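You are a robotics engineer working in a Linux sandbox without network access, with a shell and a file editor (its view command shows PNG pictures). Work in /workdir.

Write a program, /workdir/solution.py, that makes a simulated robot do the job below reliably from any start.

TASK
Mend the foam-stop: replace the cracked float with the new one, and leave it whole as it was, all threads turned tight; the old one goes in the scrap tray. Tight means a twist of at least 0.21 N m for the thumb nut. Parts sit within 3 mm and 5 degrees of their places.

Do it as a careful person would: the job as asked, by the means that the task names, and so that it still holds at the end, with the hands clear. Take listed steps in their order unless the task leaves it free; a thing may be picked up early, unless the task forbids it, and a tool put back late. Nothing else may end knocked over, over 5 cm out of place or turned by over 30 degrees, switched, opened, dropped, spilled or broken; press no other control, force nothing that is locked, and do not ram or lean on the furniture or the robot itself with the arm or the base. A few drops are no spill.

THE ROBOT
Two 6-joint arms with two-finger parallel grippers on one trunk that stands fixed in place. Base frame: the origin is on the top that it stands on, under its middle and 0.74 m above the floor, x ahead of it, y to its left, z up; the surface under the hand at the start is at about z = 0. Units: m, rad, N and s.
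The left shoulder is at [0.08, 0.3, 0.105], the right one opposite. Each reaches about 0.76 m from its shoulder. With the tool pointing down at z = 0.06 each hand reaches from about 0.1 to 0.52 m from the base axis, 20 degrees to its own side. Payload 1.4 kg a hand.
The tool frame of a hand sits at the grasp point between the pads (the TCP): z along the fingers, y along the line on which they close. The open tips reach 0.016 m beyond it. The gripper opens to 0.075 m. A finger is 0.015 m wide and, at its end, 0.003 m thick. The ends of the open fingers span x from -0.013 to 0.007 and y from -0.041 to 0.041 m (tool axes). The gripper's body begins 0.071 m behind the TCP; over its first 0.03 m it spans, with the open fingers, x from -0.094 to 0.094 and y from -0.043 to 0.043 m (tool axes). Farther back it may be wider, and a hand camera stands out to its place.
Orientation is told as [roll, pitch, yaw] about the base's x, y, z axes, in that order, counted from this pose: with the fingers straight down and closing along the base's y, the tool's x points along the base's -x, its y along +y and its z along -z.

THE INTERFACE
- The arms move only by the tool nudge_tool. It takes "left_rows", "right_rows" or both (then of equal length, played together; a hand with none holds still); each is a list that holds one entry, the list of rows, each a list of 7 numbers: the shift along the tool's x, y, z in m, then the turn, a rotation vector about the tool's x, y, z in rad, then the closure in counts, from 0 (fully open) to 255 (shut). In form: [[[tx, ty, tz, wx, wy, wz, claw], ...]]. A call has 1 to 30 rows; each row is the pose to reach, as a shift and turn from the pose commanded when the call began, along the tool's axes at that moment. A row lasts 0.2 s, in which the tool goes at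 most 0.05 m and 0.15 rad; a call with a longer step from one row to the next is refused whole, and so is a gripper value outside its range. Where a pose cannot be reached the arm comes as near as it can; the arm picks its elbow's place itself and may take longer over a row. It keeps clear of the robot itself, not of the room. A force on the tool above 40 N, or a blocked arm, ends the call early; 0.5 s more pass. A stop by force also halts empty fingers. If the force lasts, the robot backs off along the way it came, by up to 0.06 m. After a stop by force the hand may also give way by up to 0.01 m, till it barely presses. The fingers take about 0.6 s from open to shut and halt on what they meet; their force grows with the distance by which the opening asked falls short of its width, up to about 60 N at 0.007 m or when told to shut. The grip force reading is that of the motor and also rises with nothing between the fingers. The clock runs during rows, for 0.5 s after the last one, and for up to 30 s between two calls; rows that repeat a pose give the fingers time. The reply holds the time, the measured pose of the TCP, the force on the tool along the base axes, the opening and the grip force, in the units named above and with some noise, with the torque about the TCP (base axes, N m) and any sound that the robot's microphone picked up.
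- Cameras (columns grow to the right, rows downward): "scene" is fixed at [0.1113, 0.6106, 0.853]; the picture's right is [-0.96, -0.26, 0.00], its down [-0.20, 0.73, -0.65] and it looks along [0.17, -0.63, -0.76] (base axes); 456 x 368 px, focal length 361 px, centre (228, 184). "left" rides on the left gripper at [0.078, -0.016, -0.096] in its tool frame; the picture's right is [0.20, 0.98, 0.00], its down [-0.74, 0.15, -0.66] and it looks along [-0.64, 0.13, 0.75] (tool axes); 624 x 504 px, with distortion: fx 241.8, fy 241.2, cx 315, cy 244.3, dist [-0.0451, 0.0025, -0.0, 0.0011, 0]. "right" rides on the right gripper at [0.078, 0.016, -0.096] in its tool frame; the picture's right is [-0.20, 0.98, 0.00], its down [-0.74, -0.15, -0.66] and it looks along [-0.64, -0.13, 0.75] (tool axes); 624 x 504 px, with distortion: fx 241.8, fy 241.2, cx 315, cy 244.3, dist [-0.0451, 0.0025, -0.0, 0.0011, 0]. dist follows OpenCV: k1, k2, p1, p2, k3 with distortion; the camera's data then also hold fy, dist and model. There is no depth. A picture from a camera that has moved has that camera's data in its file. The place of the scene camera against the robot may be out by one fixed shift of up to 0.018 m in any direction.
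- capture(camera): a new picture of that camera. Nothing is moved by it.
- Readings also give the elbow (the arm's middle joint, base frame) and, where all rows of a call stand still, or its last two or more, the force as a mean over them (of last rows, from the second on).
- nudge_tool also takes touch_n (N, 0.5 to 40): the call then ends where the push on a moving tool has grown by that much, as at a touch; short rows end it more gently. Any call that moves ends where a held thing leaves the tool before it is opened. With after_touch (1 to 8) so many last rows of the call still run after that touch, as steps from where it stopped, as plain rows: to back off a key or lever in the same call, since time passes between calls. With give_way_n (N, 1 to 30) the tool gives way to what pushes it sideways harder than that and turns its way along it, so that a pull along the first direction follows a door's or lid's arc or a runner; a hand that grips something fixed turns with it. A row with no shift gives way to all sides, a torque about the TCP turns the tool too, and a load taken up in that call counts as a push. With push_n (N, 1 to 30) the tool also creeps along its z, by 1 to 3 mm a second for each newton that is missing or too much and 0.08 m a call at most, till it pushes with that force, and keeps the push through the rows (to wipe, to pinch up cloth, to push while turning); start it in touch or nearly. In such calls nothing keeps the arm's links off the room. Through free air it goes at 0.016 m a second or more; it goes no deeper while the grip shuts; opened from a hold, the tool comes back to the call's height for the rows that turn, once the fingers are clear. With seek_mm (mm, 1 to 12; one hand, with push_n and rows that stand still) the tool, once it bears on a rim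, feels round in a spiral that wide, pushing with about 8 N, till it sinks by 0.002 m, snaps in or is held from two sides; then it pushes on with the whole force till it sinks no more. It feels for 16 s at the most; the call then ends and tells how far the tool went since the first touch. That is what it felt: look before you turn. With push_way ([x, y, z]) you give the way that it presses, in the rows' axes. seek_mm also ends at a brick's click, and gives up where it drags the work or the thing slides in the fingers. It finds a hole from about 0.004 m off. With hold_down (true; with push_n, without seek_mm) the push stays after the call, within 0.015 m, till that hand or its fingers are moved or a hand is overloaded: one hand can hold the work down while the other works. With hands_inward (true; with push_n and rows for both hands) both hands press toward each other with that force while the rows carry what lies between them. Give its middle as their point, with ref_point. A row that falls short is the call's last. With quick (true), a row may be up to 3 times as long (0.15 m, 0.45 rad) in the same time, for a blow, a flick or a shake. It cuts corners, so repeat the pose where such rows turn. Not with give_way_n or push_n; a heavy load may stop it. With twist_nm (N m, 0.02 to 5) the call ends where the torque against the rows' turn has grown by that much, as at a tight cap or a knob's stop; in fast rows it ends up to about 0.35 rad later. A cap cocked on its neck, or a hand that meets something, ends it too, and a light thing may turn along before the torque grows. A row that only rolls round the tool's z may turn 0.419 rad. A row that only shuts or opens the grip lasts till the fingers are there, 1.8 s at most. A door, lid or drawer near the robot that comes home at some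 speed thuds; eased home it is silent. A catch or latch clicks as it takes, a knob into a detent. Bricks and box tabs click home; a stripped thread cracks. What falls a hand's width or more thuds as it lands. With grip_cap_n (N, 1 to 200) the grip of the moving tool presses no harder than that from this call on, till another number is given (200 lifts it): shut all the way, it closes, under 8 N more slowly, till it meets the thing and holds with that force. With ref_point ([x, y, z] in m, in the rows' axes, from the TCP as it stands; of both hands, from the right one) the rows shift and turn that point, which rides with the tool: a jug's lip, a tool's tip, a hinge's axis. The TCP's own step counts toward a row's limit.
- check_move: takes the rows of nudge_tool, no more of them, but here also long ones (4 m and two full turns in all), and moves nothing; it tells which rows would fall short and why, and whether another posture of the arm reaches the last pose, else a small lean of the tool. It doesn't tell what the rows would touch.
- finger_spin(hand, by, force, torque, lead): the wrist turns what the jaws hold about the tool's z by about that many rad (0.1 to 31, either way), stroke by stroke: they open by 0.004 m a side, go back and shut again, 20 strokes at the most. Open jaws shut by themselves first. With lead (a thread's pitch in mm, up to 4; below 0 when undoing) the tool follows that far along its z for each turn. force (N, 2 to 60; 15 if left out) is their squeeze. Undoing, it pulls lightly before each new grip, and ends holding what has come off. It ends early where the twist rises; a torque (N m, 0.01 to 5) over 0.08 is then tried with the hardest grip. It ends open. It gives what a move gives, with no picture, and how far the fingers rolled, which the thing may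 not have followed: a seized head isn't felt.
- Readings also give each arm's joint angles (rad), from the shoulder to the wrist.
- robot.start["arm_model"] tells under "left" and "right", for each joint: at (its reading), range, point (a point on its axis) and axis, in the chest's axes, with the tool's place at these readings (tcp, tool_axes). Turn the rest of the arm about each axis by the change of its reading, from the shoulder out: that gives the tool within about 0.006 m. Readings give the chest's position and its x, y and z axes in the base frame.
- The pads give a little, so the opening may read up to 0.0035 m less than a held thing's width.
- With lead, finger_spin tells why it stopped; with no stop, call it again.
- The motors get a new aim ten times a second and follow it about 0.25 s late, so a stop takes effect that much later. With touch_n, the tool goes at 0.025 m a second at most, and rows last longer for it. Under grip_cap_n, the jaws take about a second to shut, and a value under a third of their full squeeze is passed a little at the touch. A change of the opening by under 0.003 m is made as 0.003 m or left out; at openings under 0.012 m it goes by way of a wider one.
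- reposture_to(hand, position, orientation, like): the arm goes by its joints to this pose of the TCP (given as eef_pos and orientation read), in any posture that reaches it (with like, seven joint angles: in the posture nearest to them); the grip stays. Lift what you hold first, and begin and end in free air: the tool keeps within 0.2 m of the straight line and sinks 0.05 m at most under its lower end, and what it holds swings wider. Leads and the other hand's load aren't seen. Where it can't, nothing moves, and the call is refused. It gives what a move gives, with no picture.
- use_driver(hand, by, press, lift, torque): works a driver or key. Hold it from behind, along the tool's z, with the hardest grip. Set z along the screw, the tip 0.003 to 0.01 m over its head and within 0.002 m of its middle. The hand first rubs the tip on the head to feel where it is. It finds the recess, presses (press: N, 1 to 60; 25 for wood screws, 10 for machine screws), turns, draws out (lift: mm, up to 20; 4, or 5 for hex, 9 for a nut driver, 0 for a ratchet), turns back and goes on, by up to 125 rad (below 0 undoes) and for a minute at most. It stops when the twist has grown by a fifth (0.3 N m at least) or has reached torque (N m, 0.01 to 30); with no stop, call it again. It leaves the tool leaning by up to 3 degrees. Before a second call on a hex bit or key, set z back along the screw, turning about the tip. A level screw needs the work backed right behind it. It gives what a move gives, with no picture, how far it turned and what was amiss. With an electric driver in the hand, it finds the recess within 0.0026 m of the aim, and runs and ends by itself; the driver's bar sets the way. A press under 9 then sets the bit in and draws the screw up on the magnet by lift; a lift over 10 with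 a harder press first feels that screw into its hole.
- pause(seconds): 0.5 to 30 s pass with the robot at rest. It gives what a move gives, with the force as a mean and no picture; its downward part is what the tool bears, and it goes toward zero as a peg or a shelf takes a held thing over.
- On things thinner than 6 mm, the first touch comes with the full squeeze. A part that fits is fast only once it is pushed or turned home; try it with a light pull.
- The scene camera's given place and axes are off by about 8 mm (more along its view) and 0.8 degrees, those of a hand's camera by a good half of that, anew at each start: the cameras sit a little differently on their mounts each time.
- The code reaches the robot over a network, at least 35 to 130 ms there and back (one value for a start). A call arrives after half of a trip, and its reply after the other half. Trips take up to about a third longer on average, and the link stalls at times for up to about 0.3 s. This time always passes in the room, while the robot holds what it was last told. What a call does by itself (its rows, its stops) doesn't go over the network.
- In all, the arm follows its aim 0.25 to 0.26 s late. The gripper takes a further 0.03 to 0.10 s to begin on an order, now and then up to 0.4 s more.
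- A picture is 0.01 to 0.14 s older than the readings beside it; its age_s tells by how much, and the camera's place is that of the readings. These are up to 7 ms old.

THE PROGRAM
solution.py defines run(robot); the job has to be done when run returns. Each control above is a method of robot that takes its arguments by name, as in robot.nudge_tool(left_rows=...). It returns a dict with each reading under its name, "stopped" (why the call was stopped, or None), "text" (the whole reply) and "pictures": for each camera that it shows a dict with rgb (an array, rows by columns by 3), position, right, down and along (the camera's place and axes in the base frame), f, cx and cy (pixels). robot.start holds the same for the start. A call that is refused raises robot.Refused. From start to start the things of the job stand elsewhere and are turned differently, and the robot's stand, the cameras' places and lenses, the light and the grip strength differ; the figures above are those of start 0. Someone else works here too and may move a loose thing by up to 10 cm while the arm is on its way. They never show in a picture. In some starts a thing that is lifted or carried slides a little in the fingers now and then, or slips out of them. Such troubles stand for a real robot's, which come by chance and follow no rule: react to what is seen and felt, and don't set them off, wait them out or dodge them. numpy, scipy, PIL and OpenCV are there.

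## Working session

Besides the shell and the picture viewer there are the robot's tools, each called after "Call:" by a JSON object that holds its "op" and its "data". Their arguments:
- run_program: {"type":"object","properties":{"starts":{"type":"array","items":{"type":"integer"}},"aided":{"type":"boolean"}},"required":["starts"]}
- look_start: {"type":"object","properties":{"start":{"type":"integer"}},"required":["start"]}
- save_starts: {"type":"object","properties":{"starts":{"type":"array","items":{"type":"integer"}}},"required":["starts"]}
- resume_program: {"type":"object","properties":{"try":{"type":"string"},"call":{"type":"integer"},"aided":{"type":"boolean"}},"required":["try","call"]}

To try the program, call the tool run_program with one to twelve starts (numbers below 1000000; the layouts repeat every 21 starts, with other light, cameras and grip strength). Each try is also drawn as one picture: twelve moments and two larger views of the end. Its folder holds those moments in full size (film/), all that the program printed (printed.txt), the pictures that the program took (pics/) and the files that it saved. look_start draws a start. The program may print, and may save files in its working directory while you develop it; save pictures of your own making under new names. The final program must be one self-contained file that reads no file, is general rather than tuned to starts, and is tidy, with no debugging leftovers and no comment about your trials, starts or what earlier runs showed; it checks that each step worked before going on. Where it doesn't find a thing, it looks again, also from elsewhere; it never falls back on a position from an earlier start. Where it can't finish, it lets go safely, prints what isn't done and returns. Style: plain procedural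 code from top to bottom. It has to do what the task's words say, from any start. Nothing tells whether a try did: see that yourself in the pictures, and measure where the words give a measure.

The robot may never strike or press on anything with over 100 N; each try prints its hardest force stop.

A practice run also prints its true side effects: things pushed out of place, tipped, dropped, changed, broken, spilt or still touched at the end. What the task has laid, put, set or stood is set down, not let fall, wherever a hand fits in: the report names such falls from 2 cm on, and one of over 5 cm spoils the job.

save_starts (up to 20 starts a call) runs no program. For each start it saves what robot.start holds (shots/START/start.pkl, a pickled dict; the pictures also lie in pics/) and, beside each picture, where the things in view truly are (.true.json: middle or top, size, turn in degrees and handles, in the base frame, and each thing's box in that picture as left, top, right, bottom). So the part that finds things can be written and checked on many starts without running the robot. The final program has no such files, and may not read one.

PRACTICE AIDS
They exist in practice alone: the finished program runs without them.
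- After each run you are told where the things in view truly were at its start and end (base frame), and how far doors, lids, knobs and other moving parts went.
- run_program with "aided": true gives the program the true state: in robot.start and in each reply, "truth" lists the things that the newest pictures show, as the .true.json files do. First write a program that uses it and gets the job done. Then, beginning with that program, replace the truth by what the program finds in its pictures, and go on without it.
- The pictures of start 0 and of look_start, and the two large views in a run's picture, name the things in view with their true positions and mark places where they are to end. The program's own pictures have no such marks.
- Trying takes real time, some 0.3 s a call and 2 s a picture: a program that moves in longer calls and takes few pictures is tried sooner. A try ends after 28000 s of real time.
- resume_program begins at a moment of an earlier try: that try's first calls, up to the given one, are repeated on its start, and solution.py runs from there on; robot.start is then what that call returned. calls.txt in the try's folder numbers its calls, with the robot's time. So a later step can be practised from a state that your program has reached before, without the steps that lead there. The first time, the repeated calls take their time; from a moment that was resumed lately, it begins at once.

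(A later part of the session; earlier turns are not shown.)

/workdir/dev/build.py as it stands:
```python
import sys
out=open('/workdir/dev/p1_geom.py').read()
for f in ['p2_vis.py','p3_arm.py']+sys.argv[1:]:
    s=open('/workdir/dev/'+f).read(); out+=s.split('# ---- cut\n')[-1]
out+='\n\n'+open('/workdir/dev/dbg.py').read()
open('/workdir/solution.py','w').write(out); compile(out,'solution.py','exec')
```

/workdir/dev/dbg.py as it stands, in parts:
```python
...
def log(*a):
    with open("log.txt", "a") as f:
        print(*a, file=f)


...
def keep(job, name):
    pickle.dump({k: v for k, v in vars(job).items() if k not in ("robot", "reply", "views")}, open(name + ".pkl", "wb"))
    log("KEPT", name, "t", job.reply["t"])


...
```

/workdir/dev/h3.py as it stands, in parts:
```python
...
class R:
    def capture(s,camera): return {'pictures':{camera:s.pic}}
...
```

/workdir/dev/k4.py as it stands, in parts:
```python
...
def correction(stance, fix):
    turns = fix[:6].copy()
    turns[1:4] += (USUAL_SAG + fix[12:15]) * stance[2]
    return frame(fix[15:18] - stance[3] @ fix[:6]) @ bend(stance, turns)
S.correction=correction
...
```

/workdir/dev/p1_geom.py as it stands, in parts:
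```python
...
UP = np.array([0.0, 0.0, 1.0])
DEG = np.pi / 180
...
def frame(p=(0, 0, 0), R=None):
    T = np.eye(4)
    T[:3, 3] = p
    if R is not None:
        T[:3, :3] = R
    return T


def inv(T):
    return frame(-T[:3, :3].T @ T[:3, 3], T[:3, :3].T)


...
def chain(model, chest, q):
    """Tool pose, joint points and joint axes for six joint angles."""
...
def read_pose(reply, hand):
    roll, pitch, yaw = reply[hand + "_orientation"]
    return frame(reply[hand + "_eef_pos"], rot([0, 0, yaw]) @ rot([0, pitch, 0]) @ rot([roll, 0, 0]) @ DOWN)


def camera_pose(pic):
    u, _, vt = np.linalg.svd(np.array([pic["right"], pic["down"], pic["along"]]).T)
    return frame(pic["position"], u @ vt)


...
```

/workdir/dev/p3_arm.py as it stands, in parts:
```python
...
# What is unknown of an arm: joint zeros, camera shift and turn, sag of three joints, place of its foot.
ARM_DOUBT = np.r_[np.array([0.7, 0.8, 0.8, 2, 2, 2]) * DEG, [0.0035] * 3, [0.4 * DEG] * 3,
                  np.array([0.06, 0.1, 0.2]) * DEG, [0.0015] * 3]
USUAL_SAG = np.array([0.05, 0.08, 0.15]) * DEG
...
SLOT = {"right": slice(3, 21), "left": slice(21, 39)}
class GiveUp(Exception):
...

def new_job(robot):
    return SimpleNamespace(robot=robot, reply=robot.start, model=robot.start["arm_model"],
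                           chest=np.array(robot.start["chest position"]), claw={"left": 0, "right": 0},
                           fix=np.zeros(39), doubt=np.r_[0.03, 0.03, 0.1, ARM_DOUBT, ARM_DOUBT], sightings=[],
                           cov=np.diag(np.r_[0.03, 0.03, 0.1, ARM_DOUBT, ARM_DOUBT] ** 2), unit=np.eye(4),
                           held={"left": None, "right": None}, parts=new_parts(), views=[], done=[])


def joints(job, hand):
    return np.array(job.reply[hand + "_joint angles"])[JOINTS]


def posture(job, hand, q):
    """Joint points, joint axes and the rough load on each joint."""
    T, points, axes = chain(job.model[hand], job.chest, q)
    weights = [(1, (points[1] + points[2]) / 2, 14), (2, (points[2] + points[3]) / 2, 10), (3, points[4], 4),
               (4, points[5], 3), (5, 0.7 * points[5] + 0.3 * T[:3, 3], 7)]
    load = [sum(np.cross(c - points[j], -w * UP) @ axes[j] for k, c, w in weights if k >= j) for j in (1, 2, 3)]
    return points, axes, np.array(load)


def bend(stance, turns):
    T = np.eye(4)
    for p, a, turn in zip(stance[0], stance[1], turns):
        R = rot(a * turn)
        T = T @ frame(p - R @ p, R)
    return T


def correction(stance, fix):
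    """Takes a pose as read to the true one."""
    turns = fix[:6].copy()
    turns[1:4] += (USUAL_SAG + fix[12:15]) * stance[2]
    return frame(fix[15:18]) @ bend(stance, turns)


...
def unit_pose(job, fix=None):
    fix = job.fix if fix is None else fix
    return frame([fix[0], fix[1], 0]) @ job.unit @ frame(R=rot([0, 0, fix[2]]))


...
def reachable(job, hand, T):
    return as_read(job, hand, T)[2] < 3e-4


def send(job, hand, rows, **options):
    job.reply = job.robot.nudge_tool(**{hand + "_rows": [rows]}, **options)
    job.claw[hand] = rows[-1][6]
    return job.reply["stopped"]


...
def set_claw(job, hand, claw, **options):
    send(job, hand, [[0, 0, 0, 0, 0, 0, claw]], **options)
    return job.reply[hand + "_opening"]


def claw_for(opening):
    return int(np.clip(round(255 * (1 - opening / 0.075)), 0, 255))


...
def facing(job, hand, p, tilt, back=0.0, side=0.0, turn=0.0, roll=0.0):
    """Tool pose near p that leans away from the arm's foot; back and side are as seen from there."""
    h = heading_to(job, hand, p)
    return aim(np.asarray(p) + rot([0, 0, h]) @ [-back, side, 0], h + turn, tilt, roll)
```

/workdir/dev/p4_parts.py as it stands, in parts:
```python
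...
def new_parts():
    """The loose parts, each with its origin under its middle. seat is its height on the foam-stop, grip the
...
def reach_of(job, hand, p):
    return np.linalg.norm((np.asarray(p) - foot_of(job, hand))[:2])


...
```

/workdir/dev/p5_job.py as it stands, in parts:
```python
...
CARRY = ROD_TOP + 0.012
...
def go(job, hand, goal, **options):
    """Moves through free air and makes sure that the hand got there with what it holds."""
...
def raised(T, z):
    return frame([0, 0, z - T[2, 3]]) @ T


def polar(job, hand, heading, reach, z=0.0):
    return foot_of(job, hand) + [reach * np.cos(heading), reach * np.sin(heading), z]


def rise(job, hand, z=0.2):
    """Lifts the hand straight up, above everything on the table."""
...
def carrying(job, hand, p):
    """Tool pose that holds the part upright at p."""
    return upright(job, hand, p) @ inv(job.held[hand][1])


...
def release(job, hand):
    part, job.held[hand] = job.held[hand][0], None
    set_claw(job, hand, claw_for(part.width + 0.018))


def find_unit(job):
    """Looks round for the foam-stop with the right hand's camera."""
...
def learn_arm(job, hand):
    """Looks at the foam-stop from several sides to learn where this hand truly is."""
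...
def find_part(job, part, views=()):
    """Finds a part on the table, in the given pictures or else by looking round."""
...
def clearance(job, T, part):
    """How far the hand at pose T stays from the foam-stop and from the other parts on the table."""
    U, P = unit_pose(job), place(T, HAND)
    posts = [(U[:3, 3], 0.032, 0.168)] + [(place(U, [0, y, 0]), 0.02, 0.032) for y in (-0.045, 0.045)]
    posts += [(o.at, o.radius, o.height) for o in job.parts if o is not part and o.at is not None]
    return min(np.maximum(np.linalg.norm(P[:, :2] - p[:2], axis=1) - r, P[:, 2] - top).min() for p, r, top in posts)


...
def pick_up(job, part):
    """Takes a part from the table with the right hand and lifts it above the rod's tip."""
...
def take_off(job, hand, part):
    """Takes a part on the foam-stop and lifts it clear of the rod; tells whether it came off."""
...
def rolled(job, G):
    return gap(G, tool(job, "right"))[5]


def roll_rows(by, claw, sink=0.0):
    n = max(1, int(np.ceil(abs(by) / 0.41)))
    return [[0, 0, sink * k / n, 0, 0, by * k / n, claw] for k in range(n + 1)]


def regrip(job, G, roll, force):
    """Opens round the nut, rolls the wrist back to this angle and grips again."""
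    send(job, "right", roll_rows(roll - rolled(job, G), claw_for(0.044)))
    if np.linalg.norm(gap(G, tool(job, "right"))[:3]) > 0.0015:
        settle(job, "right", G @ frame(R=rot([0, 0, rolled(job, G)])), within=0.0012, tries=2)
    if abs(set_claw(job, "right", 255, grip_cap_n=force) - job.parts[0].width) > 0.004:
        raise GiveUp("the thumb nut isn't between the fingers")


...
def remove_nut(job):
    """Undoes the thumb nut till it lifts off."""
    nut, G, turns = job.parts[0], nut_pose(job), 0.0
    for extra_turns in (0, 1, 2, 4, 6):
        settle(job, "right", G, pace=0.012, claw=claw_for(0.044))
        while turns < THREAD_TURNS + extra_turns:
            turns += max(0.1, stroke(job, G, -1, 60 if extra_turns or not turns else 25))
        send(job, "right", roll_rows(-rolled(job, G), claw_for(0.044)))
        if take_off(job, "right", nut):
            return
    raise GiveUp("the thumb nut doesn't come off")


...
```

View /tmp/a.png

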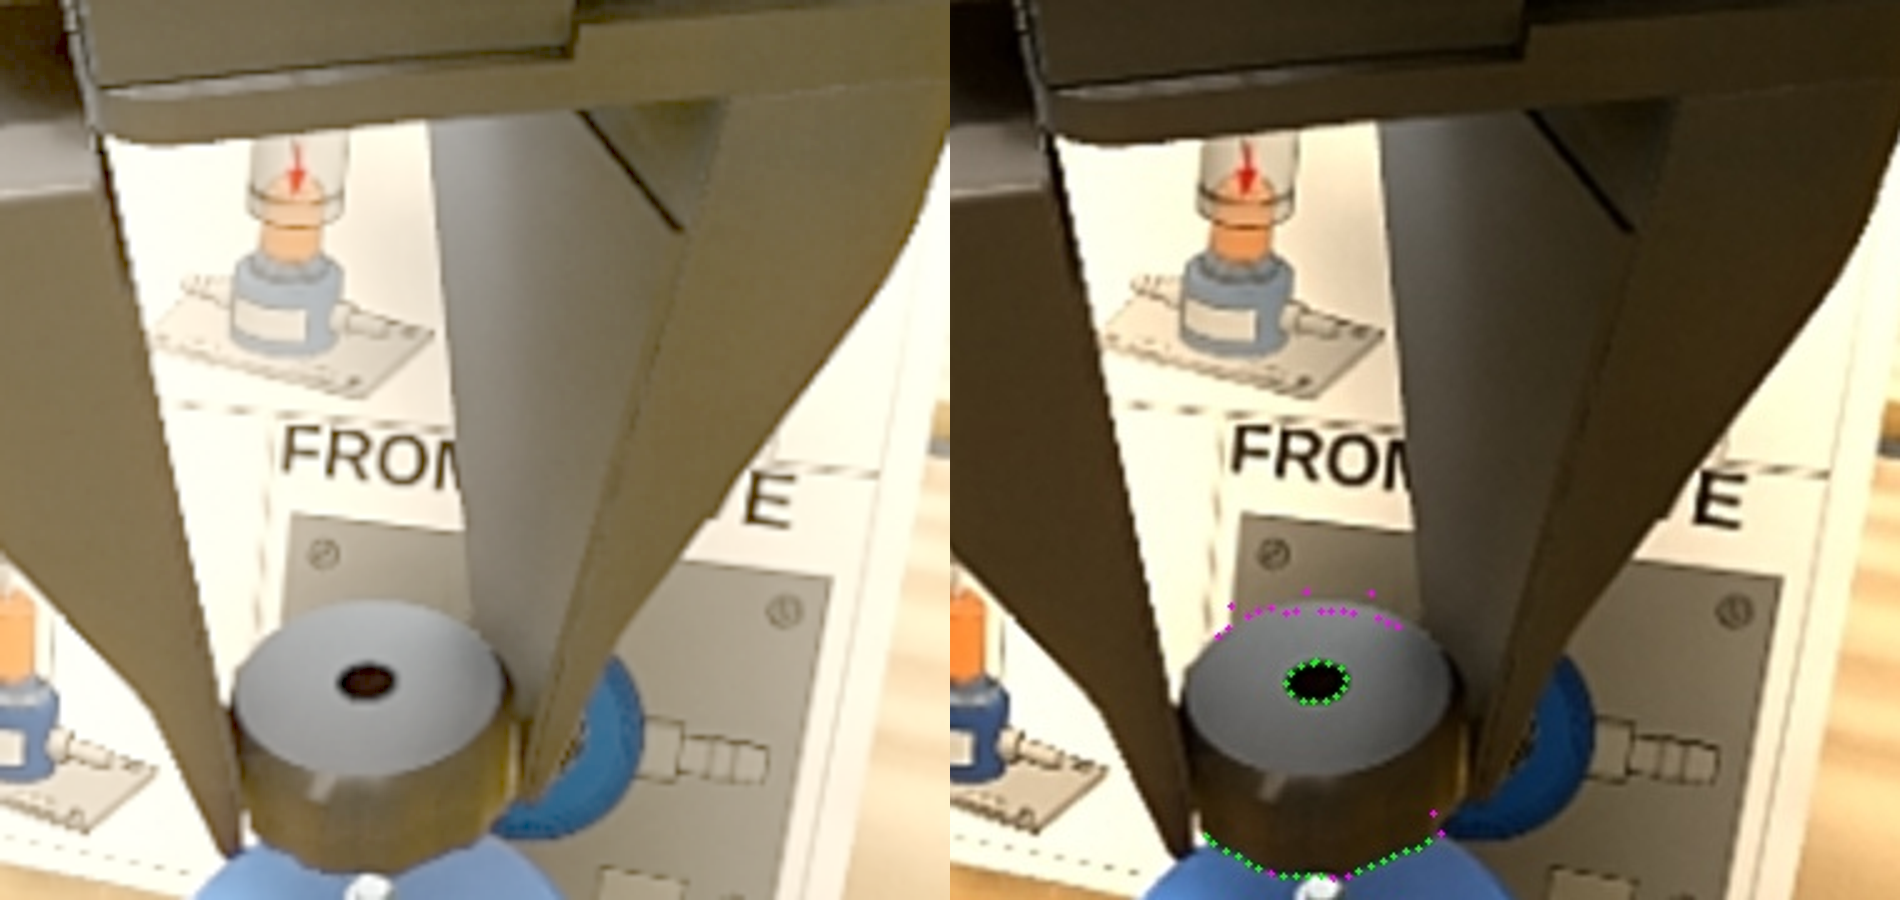

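```bash
cd /workdir/dev; mkdir -p old; cp p*.py old/; python3 - <<'E'
s=open('p3_arm.py').read()
s=s.replace('''ARM_DOUBT = np.r_[np.array([0.7, 0.8, 0.8, 2, 2, 2]) * DEG, [0.0035] * 3, [0.4 * DEG] * 3,
                  np.array([0.06, 0.1, 0.2]) * DEG, [0.0015] * 3]''','''ARM_DOUBT = np.r_[np.array([0.55, 0.55, 0.65, 2, 2, 2]) * DEG, [0.0035] * 3, [0.4 * DEG] * 3,
                  np.array([0.06, 0.1, 0.2]) * DEG, [0.0025] * 3]''')
a=s.index('def new_job'); b=s.index('def joints')
s=s[:a]+'''def new_job(robot):
    """All that the program knows. fix holds the errors of the foam-stop's place and of both arms."""
    doubt = np.r_[0.03, 0.03, 0.1, ARM_DOUBT, ARM_DOUBT]
    job = SimpleNamespace(robot=robot, reply=robot.start, model=robot.start["arm_model"],
                          chest=np.array(robot.start["chest position"]), lever={}, claw={"left": 0, "right": 0},
                          fix=0 * doubt, doubt=doubt, cov=np.diag(doubt ** 2), sightings=[], views=[],
                          unit=np.eye(4), held={"left": None, "right": None}, parts=new_parts())
    for hand in SLOT:
        T, points, axes = chain(job.model[hand], job.chest, joints(job, hand))
        job.lever[hand] = np.cross(axes, T[:3, 3] - points).T
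    return job


'''+s[b:]
s=s.replace('''    """Joint points, joint axes and the rough load on each joint."""''','''    """Joint points, joint axes, the rough load on each joint and how the joints moved the tool at the start."""''')
s=s.replace("return points, axes, np.array(load)","return points, axes, np.array(load), job.lever[hand]")
s=s.replace("return frame(fix[15:18]) @ bend(stance, turns)","return frame(fix[15:18] - stance[3] @ fix[:6]) @ bend(stance, turns)")
s=s.replace('''def claw_for(opening):''','''def open_to(job, hand, opening):
    """Opens the fingers and waits till they are there."""
    for _ in range(4):
        if set_claw(job, hand, claw_for(opening)) > min(opening, 0.075) - 0.004:
            return
    raise GiveUp("the %s hand doesn't open" % hand)


def claw_for(opening):''')
open('p3_arm.py','w').write(s)
s=open('p5_job.py').read()
s=s.replace('''    send(job, "right", roll_rows(roll - rolled(job, G), claw_for(0.044)))
    if np''','''    open_to(job, "right", 0.044)
    send(job, "right", roll_rows(roll - rolled(job, G), claw_for(0.044))[1:])
    if np''')
s=s.replace('''60 if extra_turns or not turns else 25))
''','''25 if turns else 60))
        open_to(job, "right", 0.044)
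''')
s=s.replace("    set_claw(job, hand, claw_for(part.width + 0.018))","    open_to(job, hand, part.width + 0.018)")
open('p5_job.py','w').write(s)
E
cat > e8.py <<'E'

ALL = {}
def note(job):
    for t in job.reply.get("truth", []):
        if "centre" in t:
            ALL[t["name"]] = t
def snap(job, hand, tag):
    r = job.robot.capture(camera=hand)
    pic = r["pictures"][hand]
    read = read_pose(job.reply, hand)
    shot = {"hand": hand, "read": read, "mount": inv(read) @ camera_pose(pic), "stance": posture(job, hand, joints(job, hand))}
    for t in r.get("truth", []):
        if "centre" in t: ALL[t["name"]] = t
    SHOTS.append((tag, pic, shot, job.reply[hand + "_opening"], r.get("truth", []), [p.mounted for p in job.parts]))
SHOTS = []
NAMES = {"cover": "chamber cover", "chamber": "clear chamber", "old float": "cracked float"}
def drop(job, hand, part, heading, reach, z):
    p = polar(job, hand, heading * DEG, reach)
    go(job, hand, carrying(job, hand, p + CARRY * UP))
    go(job, hand, carrying(job, hand, p + z * UP))
    job.held[hand] = None
    send(job, hand, [[0, 0.002, 0, 0, 0, 0, 0], [0, 0.008, 0, 0, 0, 0, 0], [0, 0.014, 0, 0, 0, 0, 0]])
    rise(job, hand)
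    for k in range(2):
        job.reply = job.robot.pause(seconds=4)
        for c in ("scene", hand):
            for t in job.robot.capture(camera=c).get("truth", []):
                if "centre" in t: ALL[t["name"]] = t
        t = ALL[NAMES.get(part.name, part.name)]
        log("DROP", part.name, "z", z, "from", p * 1000, "to", t["centre"], t["yaw"], t["tilt"])
    c = np.array(t["centre"]) * [1, 1, 0]
    if 0.14 < reach_of(job, hand, c) < 0.5:
        for z, tilt, back, turn in [(0.16, 16, 0.03, 0), (0.09, 0, -0.04, 0), (0.08, 30, 0, 0), (0.07, 10, 0, 60), (0.1, -30, 0, 80)]:
            T = facing(job, hand, c + z * UP, tilt * DEG, back, turn=turn * DEG)
            if reachable(job, hand, T) and clearance(job, T, part) > 0.01 and c[0] < 0.36:
                try:
                    go(job, hand, raised(T, 0.15)); go(job, hand, T); snap(job, hand, "near " + part.name)
                    go(job, hand, raised(T, 0.15))
                except GiveUp:
                    pass
    rise(job, hand)

def run(robot):
    job = new_job(robot)
    nut, cover, chamber, old, new = job.parts
    rng = np.random.default_rng(int(robot.start["right_eef_pos"][2] * 1e5))
    try:
        find_unit(job)
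        learn_arm(job, "right")
        find_part(job, new, job.views[::-1])
        rise(job, "right")
        go(job, "right", facing(job, "right", unit_pose(job)[:3, 3] + 0.195 * UP, 10 * DEG))
        keep(job, "found")
        for part, hand, h, r in [(nut, "right", -60, 0.25), (cover, "right", -35, 0.25), (chamber, "right", -5, 0.24), (old, "left", -50, 0.38), (new, "right", -20, 0.26)]:
            try:
                if part is nut:
                    remove_nut(job)
                elif part is new:
                    find_part(job, new)
                    pick_up(job, part)
                else:
                    if part is old:
                        rise(job, "right"); go(job, "right", facing(job, "right", polar(job, "right", -0.3, 0.22, 0.2), 20 * DEG))
                        rise(job, "left")
                        go(job, "left", facing(job, "left", polar(job, "left", 0, 0.27, 0.2), 20 * DEG))
                        learn_arm(job, "left")
                    if not take_off(job, hand, part):
                        raise GiveUp("stuck")
                drop(job, hand, part, h, r, rng.choice([0.174, 0.174, 0.12]))
            except Lost:
                job.held[hand] = None; part.mounted = False
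                log("SLIP", part.name)
                set_claw(job, hand, 0); rise(job, hand)
            if part is old:
                go(job, "left", facing(job, "left", polar(job, "left", 0, 0.27, 0.2), 20 * DEG))
        for hand, hs in (("right", (60, 20, -20, -60, -100)), ("left", (-60, -20, 20))):
            for h in hs:
                for r in (0.17, 0.28):
                    try:
                        go(job, hand, facing(job, hand, polar(job, hand, h * DEG, r, 0.21), 16 * DEG)); snap(job, hand, "out")
                    except GiveUp:
                        pass
            go(job, hand, facing(job, hand, polar(job, hand, -0.5 if hand == "right" else 0, 0.22, 0.21), 16 * DEG))
    except (GiveUp, Lost, robot.Refused) as why:
        print("not done:", repr(why))
    keep(job, "end")
    pickle.dump(SHOTS, open("shots.pkl", "wb"))
E
python3 build.py p4_parts.py p5_job.py e8.py
```

```text
(no output)
```

Call:
{"op": "run_program", "data": {"starts": [0,1,2,3,4,7,9,10,11,12,14,16], "aided": true}}

```text
start 0: the program ran to its end; ended at 352 s after 254 calls; force stops 0; side effects: fob float old was dropped, not set down; picture: runs/016_start0/film.png
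truly, at the start (base frame, m): new float middle [0.405, -0.279, 0.02], turned 111.0 degrees; clear chamber middle [0.295, -0.152, 0.087], turned -90.0 degrees; chamber cover middle [0.295, -0.152, 0.136], turned -90.0 degrees; thumb nut middle [0.295, -0.152, 0.158], turned -90.0 degrees; cracked float middle [0.295, -0.152, 0.07], turned -90.0 degrees; scrap tray top [0.457, 0.327, 0.004], turned -115.0 degrees; scrap tray middle [0.457, 0.327, 0.015], turned -115.0 degrees; cup of pale blue paint middle [0.155, 0.128, 0.045], turned -78.0 degrees; leaflet middle [0.575, -0.016, 0.133], turned -103.0 degrees
truly, at the end (base frame, m): new float middle [0.324, -0.23, 0.02], turned -40.0 degrees; clear chamber middle [0.72, -0.348, 0.027], turned 3.0 degrees; chamber cover middle [0.275, -0.43, 0.012], turned -157.0 degrees; thumb nut middle [0.187, -0.516, 0.01], turned 44.0 degrees; scrap tray top [0.457, 0.327, 0.004], turned -115.0 degrees; scrap tray middle [0.457, 0.327, 0.015], turned -115.0 degrees; cup of pale blue paint middle [0.155, 0.128, 0.045], turned -78.0 degrees; leaflet middle [0.575, -0.016, 0.133], turned -103.0 degrees

start 1: the program ran to its end; ended at 420 s after 300 calls; force stops 0; side effects: fob float old was dropped, not set down; picture: runs/016_start1/film.png
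truly, at the start (base frame, m): new float middle [0.24, -0.324, 0.02], turned 42.0 degrees; clear chamber middle [0.295, -0.102, 0.087], turned -90.0 degrees; chamber cover middle [0.295, -0.102, 0.136], turned -90.0 degrees; thumb nut middle [0.295, -0.102, 0.158], turned -90.0 degrees; cracked float middle [0.295, -0.102, 0.07], turned -90.0 degrees; scrap tray top [0.379, 0.266, 0.004], turned -105.0 degrees; scrap tray middle [0.379, 0.266, 0.015], turned -105.0 degrees; leaflet middle [0.533, -0.103, 0.133], turned -88.0 degrees; cup of pale blue paint middle [0.155, 0.178, 0.045], turned -78.0 degrees
truly, at the end (base frame, m): new float middle [0.355, -0.388, 0.017], turned 94.0 degrees; clear chamber middle [0.311, -0.266, 0.027], turned 167.0 degrees; chamber cover middle [0.265, -0.449, 0.012], turned -167.0 degrees; thumb nut middle [0.198, -0.522, 0.01], turned 7.0 degrees; cracked float middle [0.264, 0.001, 0.017], turned -78.0 degrees; scrap tray top [0.379, 0.266, 0.004], turned -105.0 degrees; scrap tray middle [0.379, 0.266, 0.015], turned -105.0 degrees; cup of pale blue paint middle [0.155, 0.178, 0.045], turned -78.0 degrees; leaflet middle [0.533, -0.103, 0.133], turned -88.0 degrees

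start 2: the program ran to its end; ended at 140 s after 98 calls; force stops 0; side effects: none; picture: runs/016_start2/film.png
truly, at the start (base frame, m): new float middle [0.363, -0.302, 0.02], turned 174.0 degrees; clear chamber middle [0.295, -0.152, 0.087], turned -90.0 degrees; chamber cover middle [0.295, -0.152, 0.136], turned -90.0 degrees; thumb nut middle [0.295, -0.152, 0.158], turned -90.0 degrees; cracked float middle [0.295, -0.152, 0.07], turned -90.0 degrees; scrap tray top [0.365, 0.315, 0.004], turned -61.0 degrees; scrap tray middle [0.365, 0.315, 0.015], turned -61.0 degrees; leaflet middle [0.534, -0.163, 0.133], turned -83.0 degrees; cup of pale blue paint middle [0.155, 0.128, 0.045], turned -78.0 degrees
truly, at the end (base frame, m): new float middle [0.363, -0.302, 0.02], turned 174.0 degrees; clear chamber middle [0.295, -0.152, 0.087], turned -90.0 degrees; chamber cover middle [0.295, -0.153, 0.137], turned -94.0 degrees; thumb nut middle [0.295, -0.152, 0.164], turned -62.0 degrees; cracked float middle [0.295, -0.152, 0.07], turned -90.0 degrees; scrap tray top [0.365, 0.315, 0.004], turned -61.0 degrees; scrap tray middle [0.365, 0.315, 0.015], turned -61.0 degrees; leaflet middle [0.534, -0.163, 0.133], turned -83.0 degrees; cup of pale blue paint middle [0.155, 0.128, 0.045], turned -78.0 degrees
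not done: GiveUp("the thumb nut isn't between the fingers")

start 3: the program ran to its end; ended at 394 s after 291 calls; force stops 0; side effects: fob float old was dropped, not set down; picture: runs/016_start3/film.png
truly, at the start (base frame, m): new float middle [0.208, -0.21, 0.02], turned 101.0 degrees; clear chamber middle [0.295, -0.152, 0.087], turned -90.0 degrees; chamber cover middle [0.295, -0.152, 0.136], turned -90.0 degrees; thumb nut middle [0.295, -0.152, 0.158], turned -90.0 degrees; cracked float middle [0.295, -0.152, 0.07], turned -90.0 degrees; scrap tray top [0.437, 0.336, 0.004], turned -76.0 degrees; scrap tray middle [0.437, 0.336, 0.015], turned -76.0 degrees; leaflet middle [0.546, -0.156, 0.133], turned -78.0 degrees; cup of pale blue paint middle [0.155, 0.128, 0.045], turned -78.0 degrees
truly, at the end (base frame, m): new float middle [0.333, -0.356, 0.017], turned 144.0 degrees; clear chamber middle [0.403, -0.373, 0.027], turned 18.0 degrees; chamber cover middle [0.258, -0.454, 0.012], turned -160.0 degrees; thumb nut middle [0.182, -0.517, 0.01], turned 33.0 degrees; cracked float middle [0.301, 0.008, 0.02], turned -77.0 degrees; scrap tray top [0.437, 0.336, 0.004], turned -76.0 degrees; scrap tray middle [0.437, 0.336, 0.015], turned -76.0 degrees; cup of pale blue paint middle [0.155, 0.128, 0.045], turned -78.0 degrees; leaflet middle [0.546, -0.156, 0.133], turned -78.0 degrees

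start 4: the program ran to its end; ended at 380 s after 285 calls; force stops 0; side effects: fob float old was dropped, not set down; picture: runs/016_start4/film.png
truly, at the start (base frame, m): new float middle [0.3, -0.364, 0.02], turned 73.0 degrees; clear chamber middle [0.295, -0.152, 0.087], turned -90.0 degrees; chamber cover middle [0.295, -0.152, 0.136], turned -90.0 degrees; thumb nut middle [0.295, -0.152, 0.158], turned -90.0 degrees; cracked float middle [0.295, -0.152, 0.07], turned -90.0 degrees; scrap tray top [0.354, 0.353, 0.004], turned -92.0 degrees; scrap tray middle [0.354, 0.353, 0.015], turned -92.0 degrees; leaflet middle [0.489, -0.011, 0.133], turned -84.0 degrees; cup of pale blue paint middle [0.155, 0.128, 0.045], turned -78.0 degrees
truly, at the end (base frame, m): new float middle [0.4, -0.214, 0.016], turned -174.0 degrees; clear chamber middle [0.222, -0.33, 0.027], turned -83.0 degrees; chamber cover middle [0.249, -0.51, 0.012], turned -134.0 degrees; thumb nut middle [0.276, -0.425, 0.01], turned -135.0 degrees; cracked float middle [0.265, 0.019, 0.017], turned -108.0 degrees; scrap tray top [0.354, 0.353, 0.004], turned -92.0 degrees; scrap tray middle [0.354, 0.353, 0.015], turned -92.0 degrees; cup of pale blue paint middle [0.155, 0.128, 0.045], turned -78.0 degrees; leaflet middle [0.489, -0.011, 0.133], turned -84.0 degrees

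start 7: the program ran to its end; ended at 418 s after 313 calls; force stops 0; side effects: fob float old was dropped, not set down; picture: runs/016_start7/film.png
truly, at the start (base frame, m): new float middle [0.163, -0.421, 0.02], turned -44.0 degrees; clear chamber middle [0.295, -0.152, 0.087], turned -90.0 degrees; chamber cover middle [0.295, -0.152, 0.136], turned -90.0 degrees; thumb nut middle [0.295, -0.152, 0.158], turned -90.0 degrees; scrap tray top [0.427, 0.248, 0.004], turned -110.0 degrees; scrap tray middle [0.427, 0.248, 0.015], turned -110.0 degrees; leaflet middle [0.561, -0.25, 0.133], turned -74.0 degrees; cup of pale blue paint middle [0.155, 0.128, 0.045], turned -78.0 degrees
truly, at the end (base frame, m): new float middle [0.332, -0.394, 0.043], turned -8.0 degrees; clear chamber middle [0.298, -0.324, 0.045], turned -128.0 degrees; chamber cover middle [0.316, -0.394, 0.012], turned 64.0 degrees; thumb nut middle [0.189, -0.519, 0.01], turned 38.0 degrees; cracked float middle [0.302, 0.009, 0.02], turned -78.0 degrees; scrap tray top [0.427, 0.248, 0.004], turned -110.0 degrees; scrap tray middle [0.427, 0.248, 0.015], turned -110.0 degrees; cup of pale blue paint middle [0.155, 0.128, 0.045], turned -78.0 degrees; leaflet middle [0.561, -0.25, 0.133], turned -74.0 degrees

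start 9: the program ran to its end; ended at 422 s after 313 calls; force stops 0; side effects: fob float old was dropped, not set down; picture: runs/016_start9/film.png
truly, at the start (base frame, m): new float middle [0.219, -0.28, 0.02], turned -73.0 degrees; clear chamber middle [0.295, -0.152, 0.087], turned -90.0 degrees; chamber cover middle [0.295, -0.152, 0.136], turned -90.0 degrees; thumb nut middle [0.295, -0.152, 0.158], turned -90.0 degrees; cracked float middle [0.295, -0.152, 0.07], turned -90.0 degrees; scrap tray top [0.338, 0.245, 0.004], turned -70.0 degrees; scrap tray middle [0.338, 0.245, 0.015], turned -70.0 degrees; cup of pale blue paint middle [0.155, 0.128, 0.045], turned -78.0 degrees; leaflet middle [0.564, -0.004, 0.133], turned -90.0 degrees
truly, at the end (base frame, m): new float middle [0.346, -0.376, 0.017], turned -71.0 degrees; clear chamber middle [0.295, -0.322, 0.045], turned -127.0 degrees; chamber cover middle [0.267, -0.432, 0.012], turned -158.0 degrees; thumb nut middle [0.052, -0.563, 0.01], turned -180.0 degrees; cracked float middle [0.187, 0.207, 0.017], turned 29.0 degrees; scrap tray top [0.338, 0.245, 0.004], turned -70.0 degrees; scrap tray middle [0.338, 0.245, 0.015], turned -70.0 degrees; cup of pale blue paint middle [0.155, 0.128, 0.045], turned -78.0 degrees; leaflet middle [0.564, -0.004, 0.133], turned -90.0 degrees

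start 10: the program ran to its end; ended at 358 s after 253 calls; force stops 0; side effects: fob float old was dropped, not set down; picture: runs/016_start10/film.png
truly, at the start (base frame, m): new float middle [0.307, -0.311, 0.02], turned 169.0 degrees; clear chamber middle [0.245, -0.152, 0.087], turned -90.0 degrees; chamber cover middle [0.245, -0.152, 0.136], turned -90.0 degrees; thumb nut middle [0.245, -0.152, 0.158], turned -90.0 degrees; cracked float middle [0.245, -0.152, 0.07], turned -90.0 degrees; scrap tray top [0.36, 0.306, 0.004], turned -54.0 degrees; scrap tray middle [0.36, 0.306, 0.015], turned -54.0 degrees; leaflet middle [0.53, -0.052, 0.133], turned -94.0 degrees; cup of pale blue paint middle [0.105, 0.128, 0.045], turned -78.0 degrees
truly, at the end (base frame, m): new float middle [0.32, -0.305, 0.02], turned 174.0 degrees; clear chamber middle [0.155, -0.385, 0.027], turned -119.0 degrees; chamber cover middle [0.258, -0.375, 0.012], turned -17.0 degrees; thumb nut middle [0.185, -0.515, 0.01], turned 22.0 degrees; cracked float middle [0.284, -0.021, 0.017], turned -32.0 degrees; scrap tray top [0.36, 0.306, 0.004], turned -54.0 degrees; scrap tray middle [0.36, 0.306, 0.015], turned -54.0 degrees; cup of pale blue paint middle [0.105, 0.128, 0.045], turned -78.0 degrees; leaflet middle [0.53, -0.052, 0.133], turned -94.0 degrees

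start 11: the program ran to its end; ended at 236 s after 172 calls; force stops 0; side effects: none; picture: runs/016_start11/film.png
truly, at the start (base frame, m): new float middle [0.259, -0.266, 0.02], turned 111.0 degrees; clear chamber middle [0.295, -0.152, 0.087], turned -90.0 degrees; chamber cover middle [0.295, -0.152, 0.136], turned -90.0 degrees; thumb nut middle [0.295, -0.152, 0.158], turned -90.0 degrees; cracked float middle [0.295, -0.152, 0.07], turned -90.0 degrees; scrap tray top [0.385, 0.231, 0.004], turned -109.0 degrees; scrap tray middle [0.385, 0.231, 0.015], turned -109.0 degrees; cup of pale blue paint middle [0.155, 0.128, 0.045], turned -78.0 degrees; leaflet middle [0.614, -0.012, 0.133], turned -92.0 degrees
truly, at the end (base frame, m): new float middle [0.259, -0.266, 0.02], turned 111.0 degrees; clear chamber middle [0.295, -0.152, 0.087], turned -91.0 degrees; chamber cover middle [0.295, -0.153, 0.137], turned -104.0 degrees; thumb nut middle [0.295, -0.152, 0.164], turned -152.0 degrees; cracked float middle [0.295, -0.152, 0.07], turned -90.0 degrees; scrap tray top [0.385, 0.231, 0.004], turned -109.0 degrees; scrap tray middle [0.385, 0.231, 0.015], turned -109.0 degrees; cup of pale blue paint middle [0.155, 0.128, 0.045], turned -78.0 degrees; leaflet middle [0.614, -0.012, 0.133], turned -92.0 degrees
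not done: GiveUp("the thumb nut isn't between the fingers")

start 12: the program ran to its end; ended at 411 s after 296 calls; force stops 0; side effects: fob float old was dropped, not set down; picture: runs/016_start12/film.png
truly, at the start (base frame, m): new float middle [0.183, -0.192, 0.02], turned 146.0 degrees; clear chamber middle [0.295, -0.152, 0.087], turned -90.0 degrees; chamber cover middle [0.295, -0.152, 0.136], turned -90.0 degrees; thumb nut middle [0.295, -0.152, 0.158], turned -90.0 degrees; cracked float middle [0.295, -0.152, 0.07], turned -90.0 degrees; scrap tray top [0.366, 0.28, 0.004], turned -82.0 degrees; scrap tray middle [0.366, 0.28, 0.015], turned -82.0 degrees; leaflet middle [0.54, -0.194, 0.133], turned -94.0 degrees; cup of pale blue paint middle [0.155, 0.128, 0.045], turned -78.0 degrees
truly, at the end (base frame, m): new float middle [0.322, -0.38, 0.017], turned 136.0 degrees; clear chamber middle [0.293, -0.315, 0.045], turned -129.0 degrees; chamber cover middle [0.266, -0.437, 0.012], turned -157.0 degrees; thumb nut middle [0.187, -0.515, 0.01], turned 40.0 degrees; cracked float middle [0.297, 0.002, 0.017], turned -50.0 degrees; scrap tray top [0.366, 0.28, 0.004], turned -82.0 degrees; scrap tray middle [0.366, 0.28, 0.015], turned -82.0 degrees; cup of pale blue paint middle [0.155, 0.128, 0.045], turned -78.0 degrees; leaflet middle [0.54, -0.194, 0.133], turned -94.0 degrees

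start 14: the program ran to its end; ended at 426 s after 304 calls; force stops 0; side effects: fob float old was dropped, not set down; picture: runs/016_start14/film.png
truly, at the start (base frame, m): new float middle [0.35, -0.215, 0.02], turned -96.0 degrees; clear chamber middle [0.295, -0.102, 0.087], turned -90.0 degrees; chamber cover middle [0.295, -0.102, 0.136], turned -90.0 degrees; thumb nut middle [0.295, -0.102, 0.158], turned -90.0 degrees; cracked float middle [0.295, -0.102, 0.07], turned -90.0 degrees; scrap tray top [0.36, 0.342, 0.004], turned -60.0 degrees; scrap tray middle [0.36, 0.342, 0.015], turned -60.0 degrees; cup of pale blue paint middle [0.155, 0.178, 0.045], turned -78.0 degrees; leaflet middle [0.612, -0.028, 0.133], turned -90.0 degrees
truly, at the end (base frame, m): new float middle [0.393, -0.469, 0.017], turned 27.0 degrees; clear chamber middle [0.297, -0.318, 0.045], turned -135.0 degrees; chamber cover middle [0.306, -0.378, 0.012], turned 98.0 degrees; thumb nut middle [0.186, -0.516, 0.01], turned 112.0 degrees; cracked float middle [0.307, 0.012, 0.02], turned -79.0 degrees; scrap tray top [0.36, 0.342, 0.004], turned -60.0 degrees; scrap tray middle [0.36, 0.342, 0.015], turned -60.0 degrees; cup of pale blue paint middle [0.155, 0.178, 0.045], turned -78.0 degrees

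start 16: the program ran to its end; ended at 299 s after 221 calls; force stops 0; side effects: none; picture: runs/016_start16/film.png
truly, at the start (base frame, m): new float middle [0.189, -0.253, 0.02], turned -115.0 degrees; clear chamber middle [0.245, -0.152, 0.087], turned -90.0 degrees; chamber cover middle [0.245, -0.152, 0.136], turned -90.0 degrees; thumb nut middle [0.245, -0.152, 0.158], turned -90.0 degrees; cracked float middle [0.245, -0.152, 0.07], turned -90.0 degrees; scrap tray top [0.423, 0.302, 0.004], turned -96.0 degrees; scrap tray middle [0.423, 0.302, 0.015], turned -96.0 degrees; leaflet middle [0.426, -0.248, 0.133], turned -93.0 degrees; cup of pale blue paint middle [0.105, 0.128, 0.045], turned -78.0 degrees
truly, at the end (base frame, m): new float middle [0.189, -0.253, 0.02], turned -115.0 degrees; clear chamber middle [0.299, -0.321, 0.045], turned -133.0 degrees; chamber cover middle [0.269, -0.434, 0.012], turned -166.0 degrees; thumb nut middle [0.188, -0.52, 0.01], turned 38.0 degrees; cracked float middle [0.246, -0.152, 0.07], turned -76.0 degrees; scrap tray top [0.423, 0.302, 0.004], turned -96.0 degrees; scrap tray middle [0.423, 0.302, 0.015], turned -96.0 degrees; leaflet middle [0.447, -0.248, 0.133], turned -90.0 degrees; cup of pale blue paint middle [0.105, 0.128, 0.045], turned -78.0 degrees
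not done: GiveUp("the new float stands where the hand can't take it")
```

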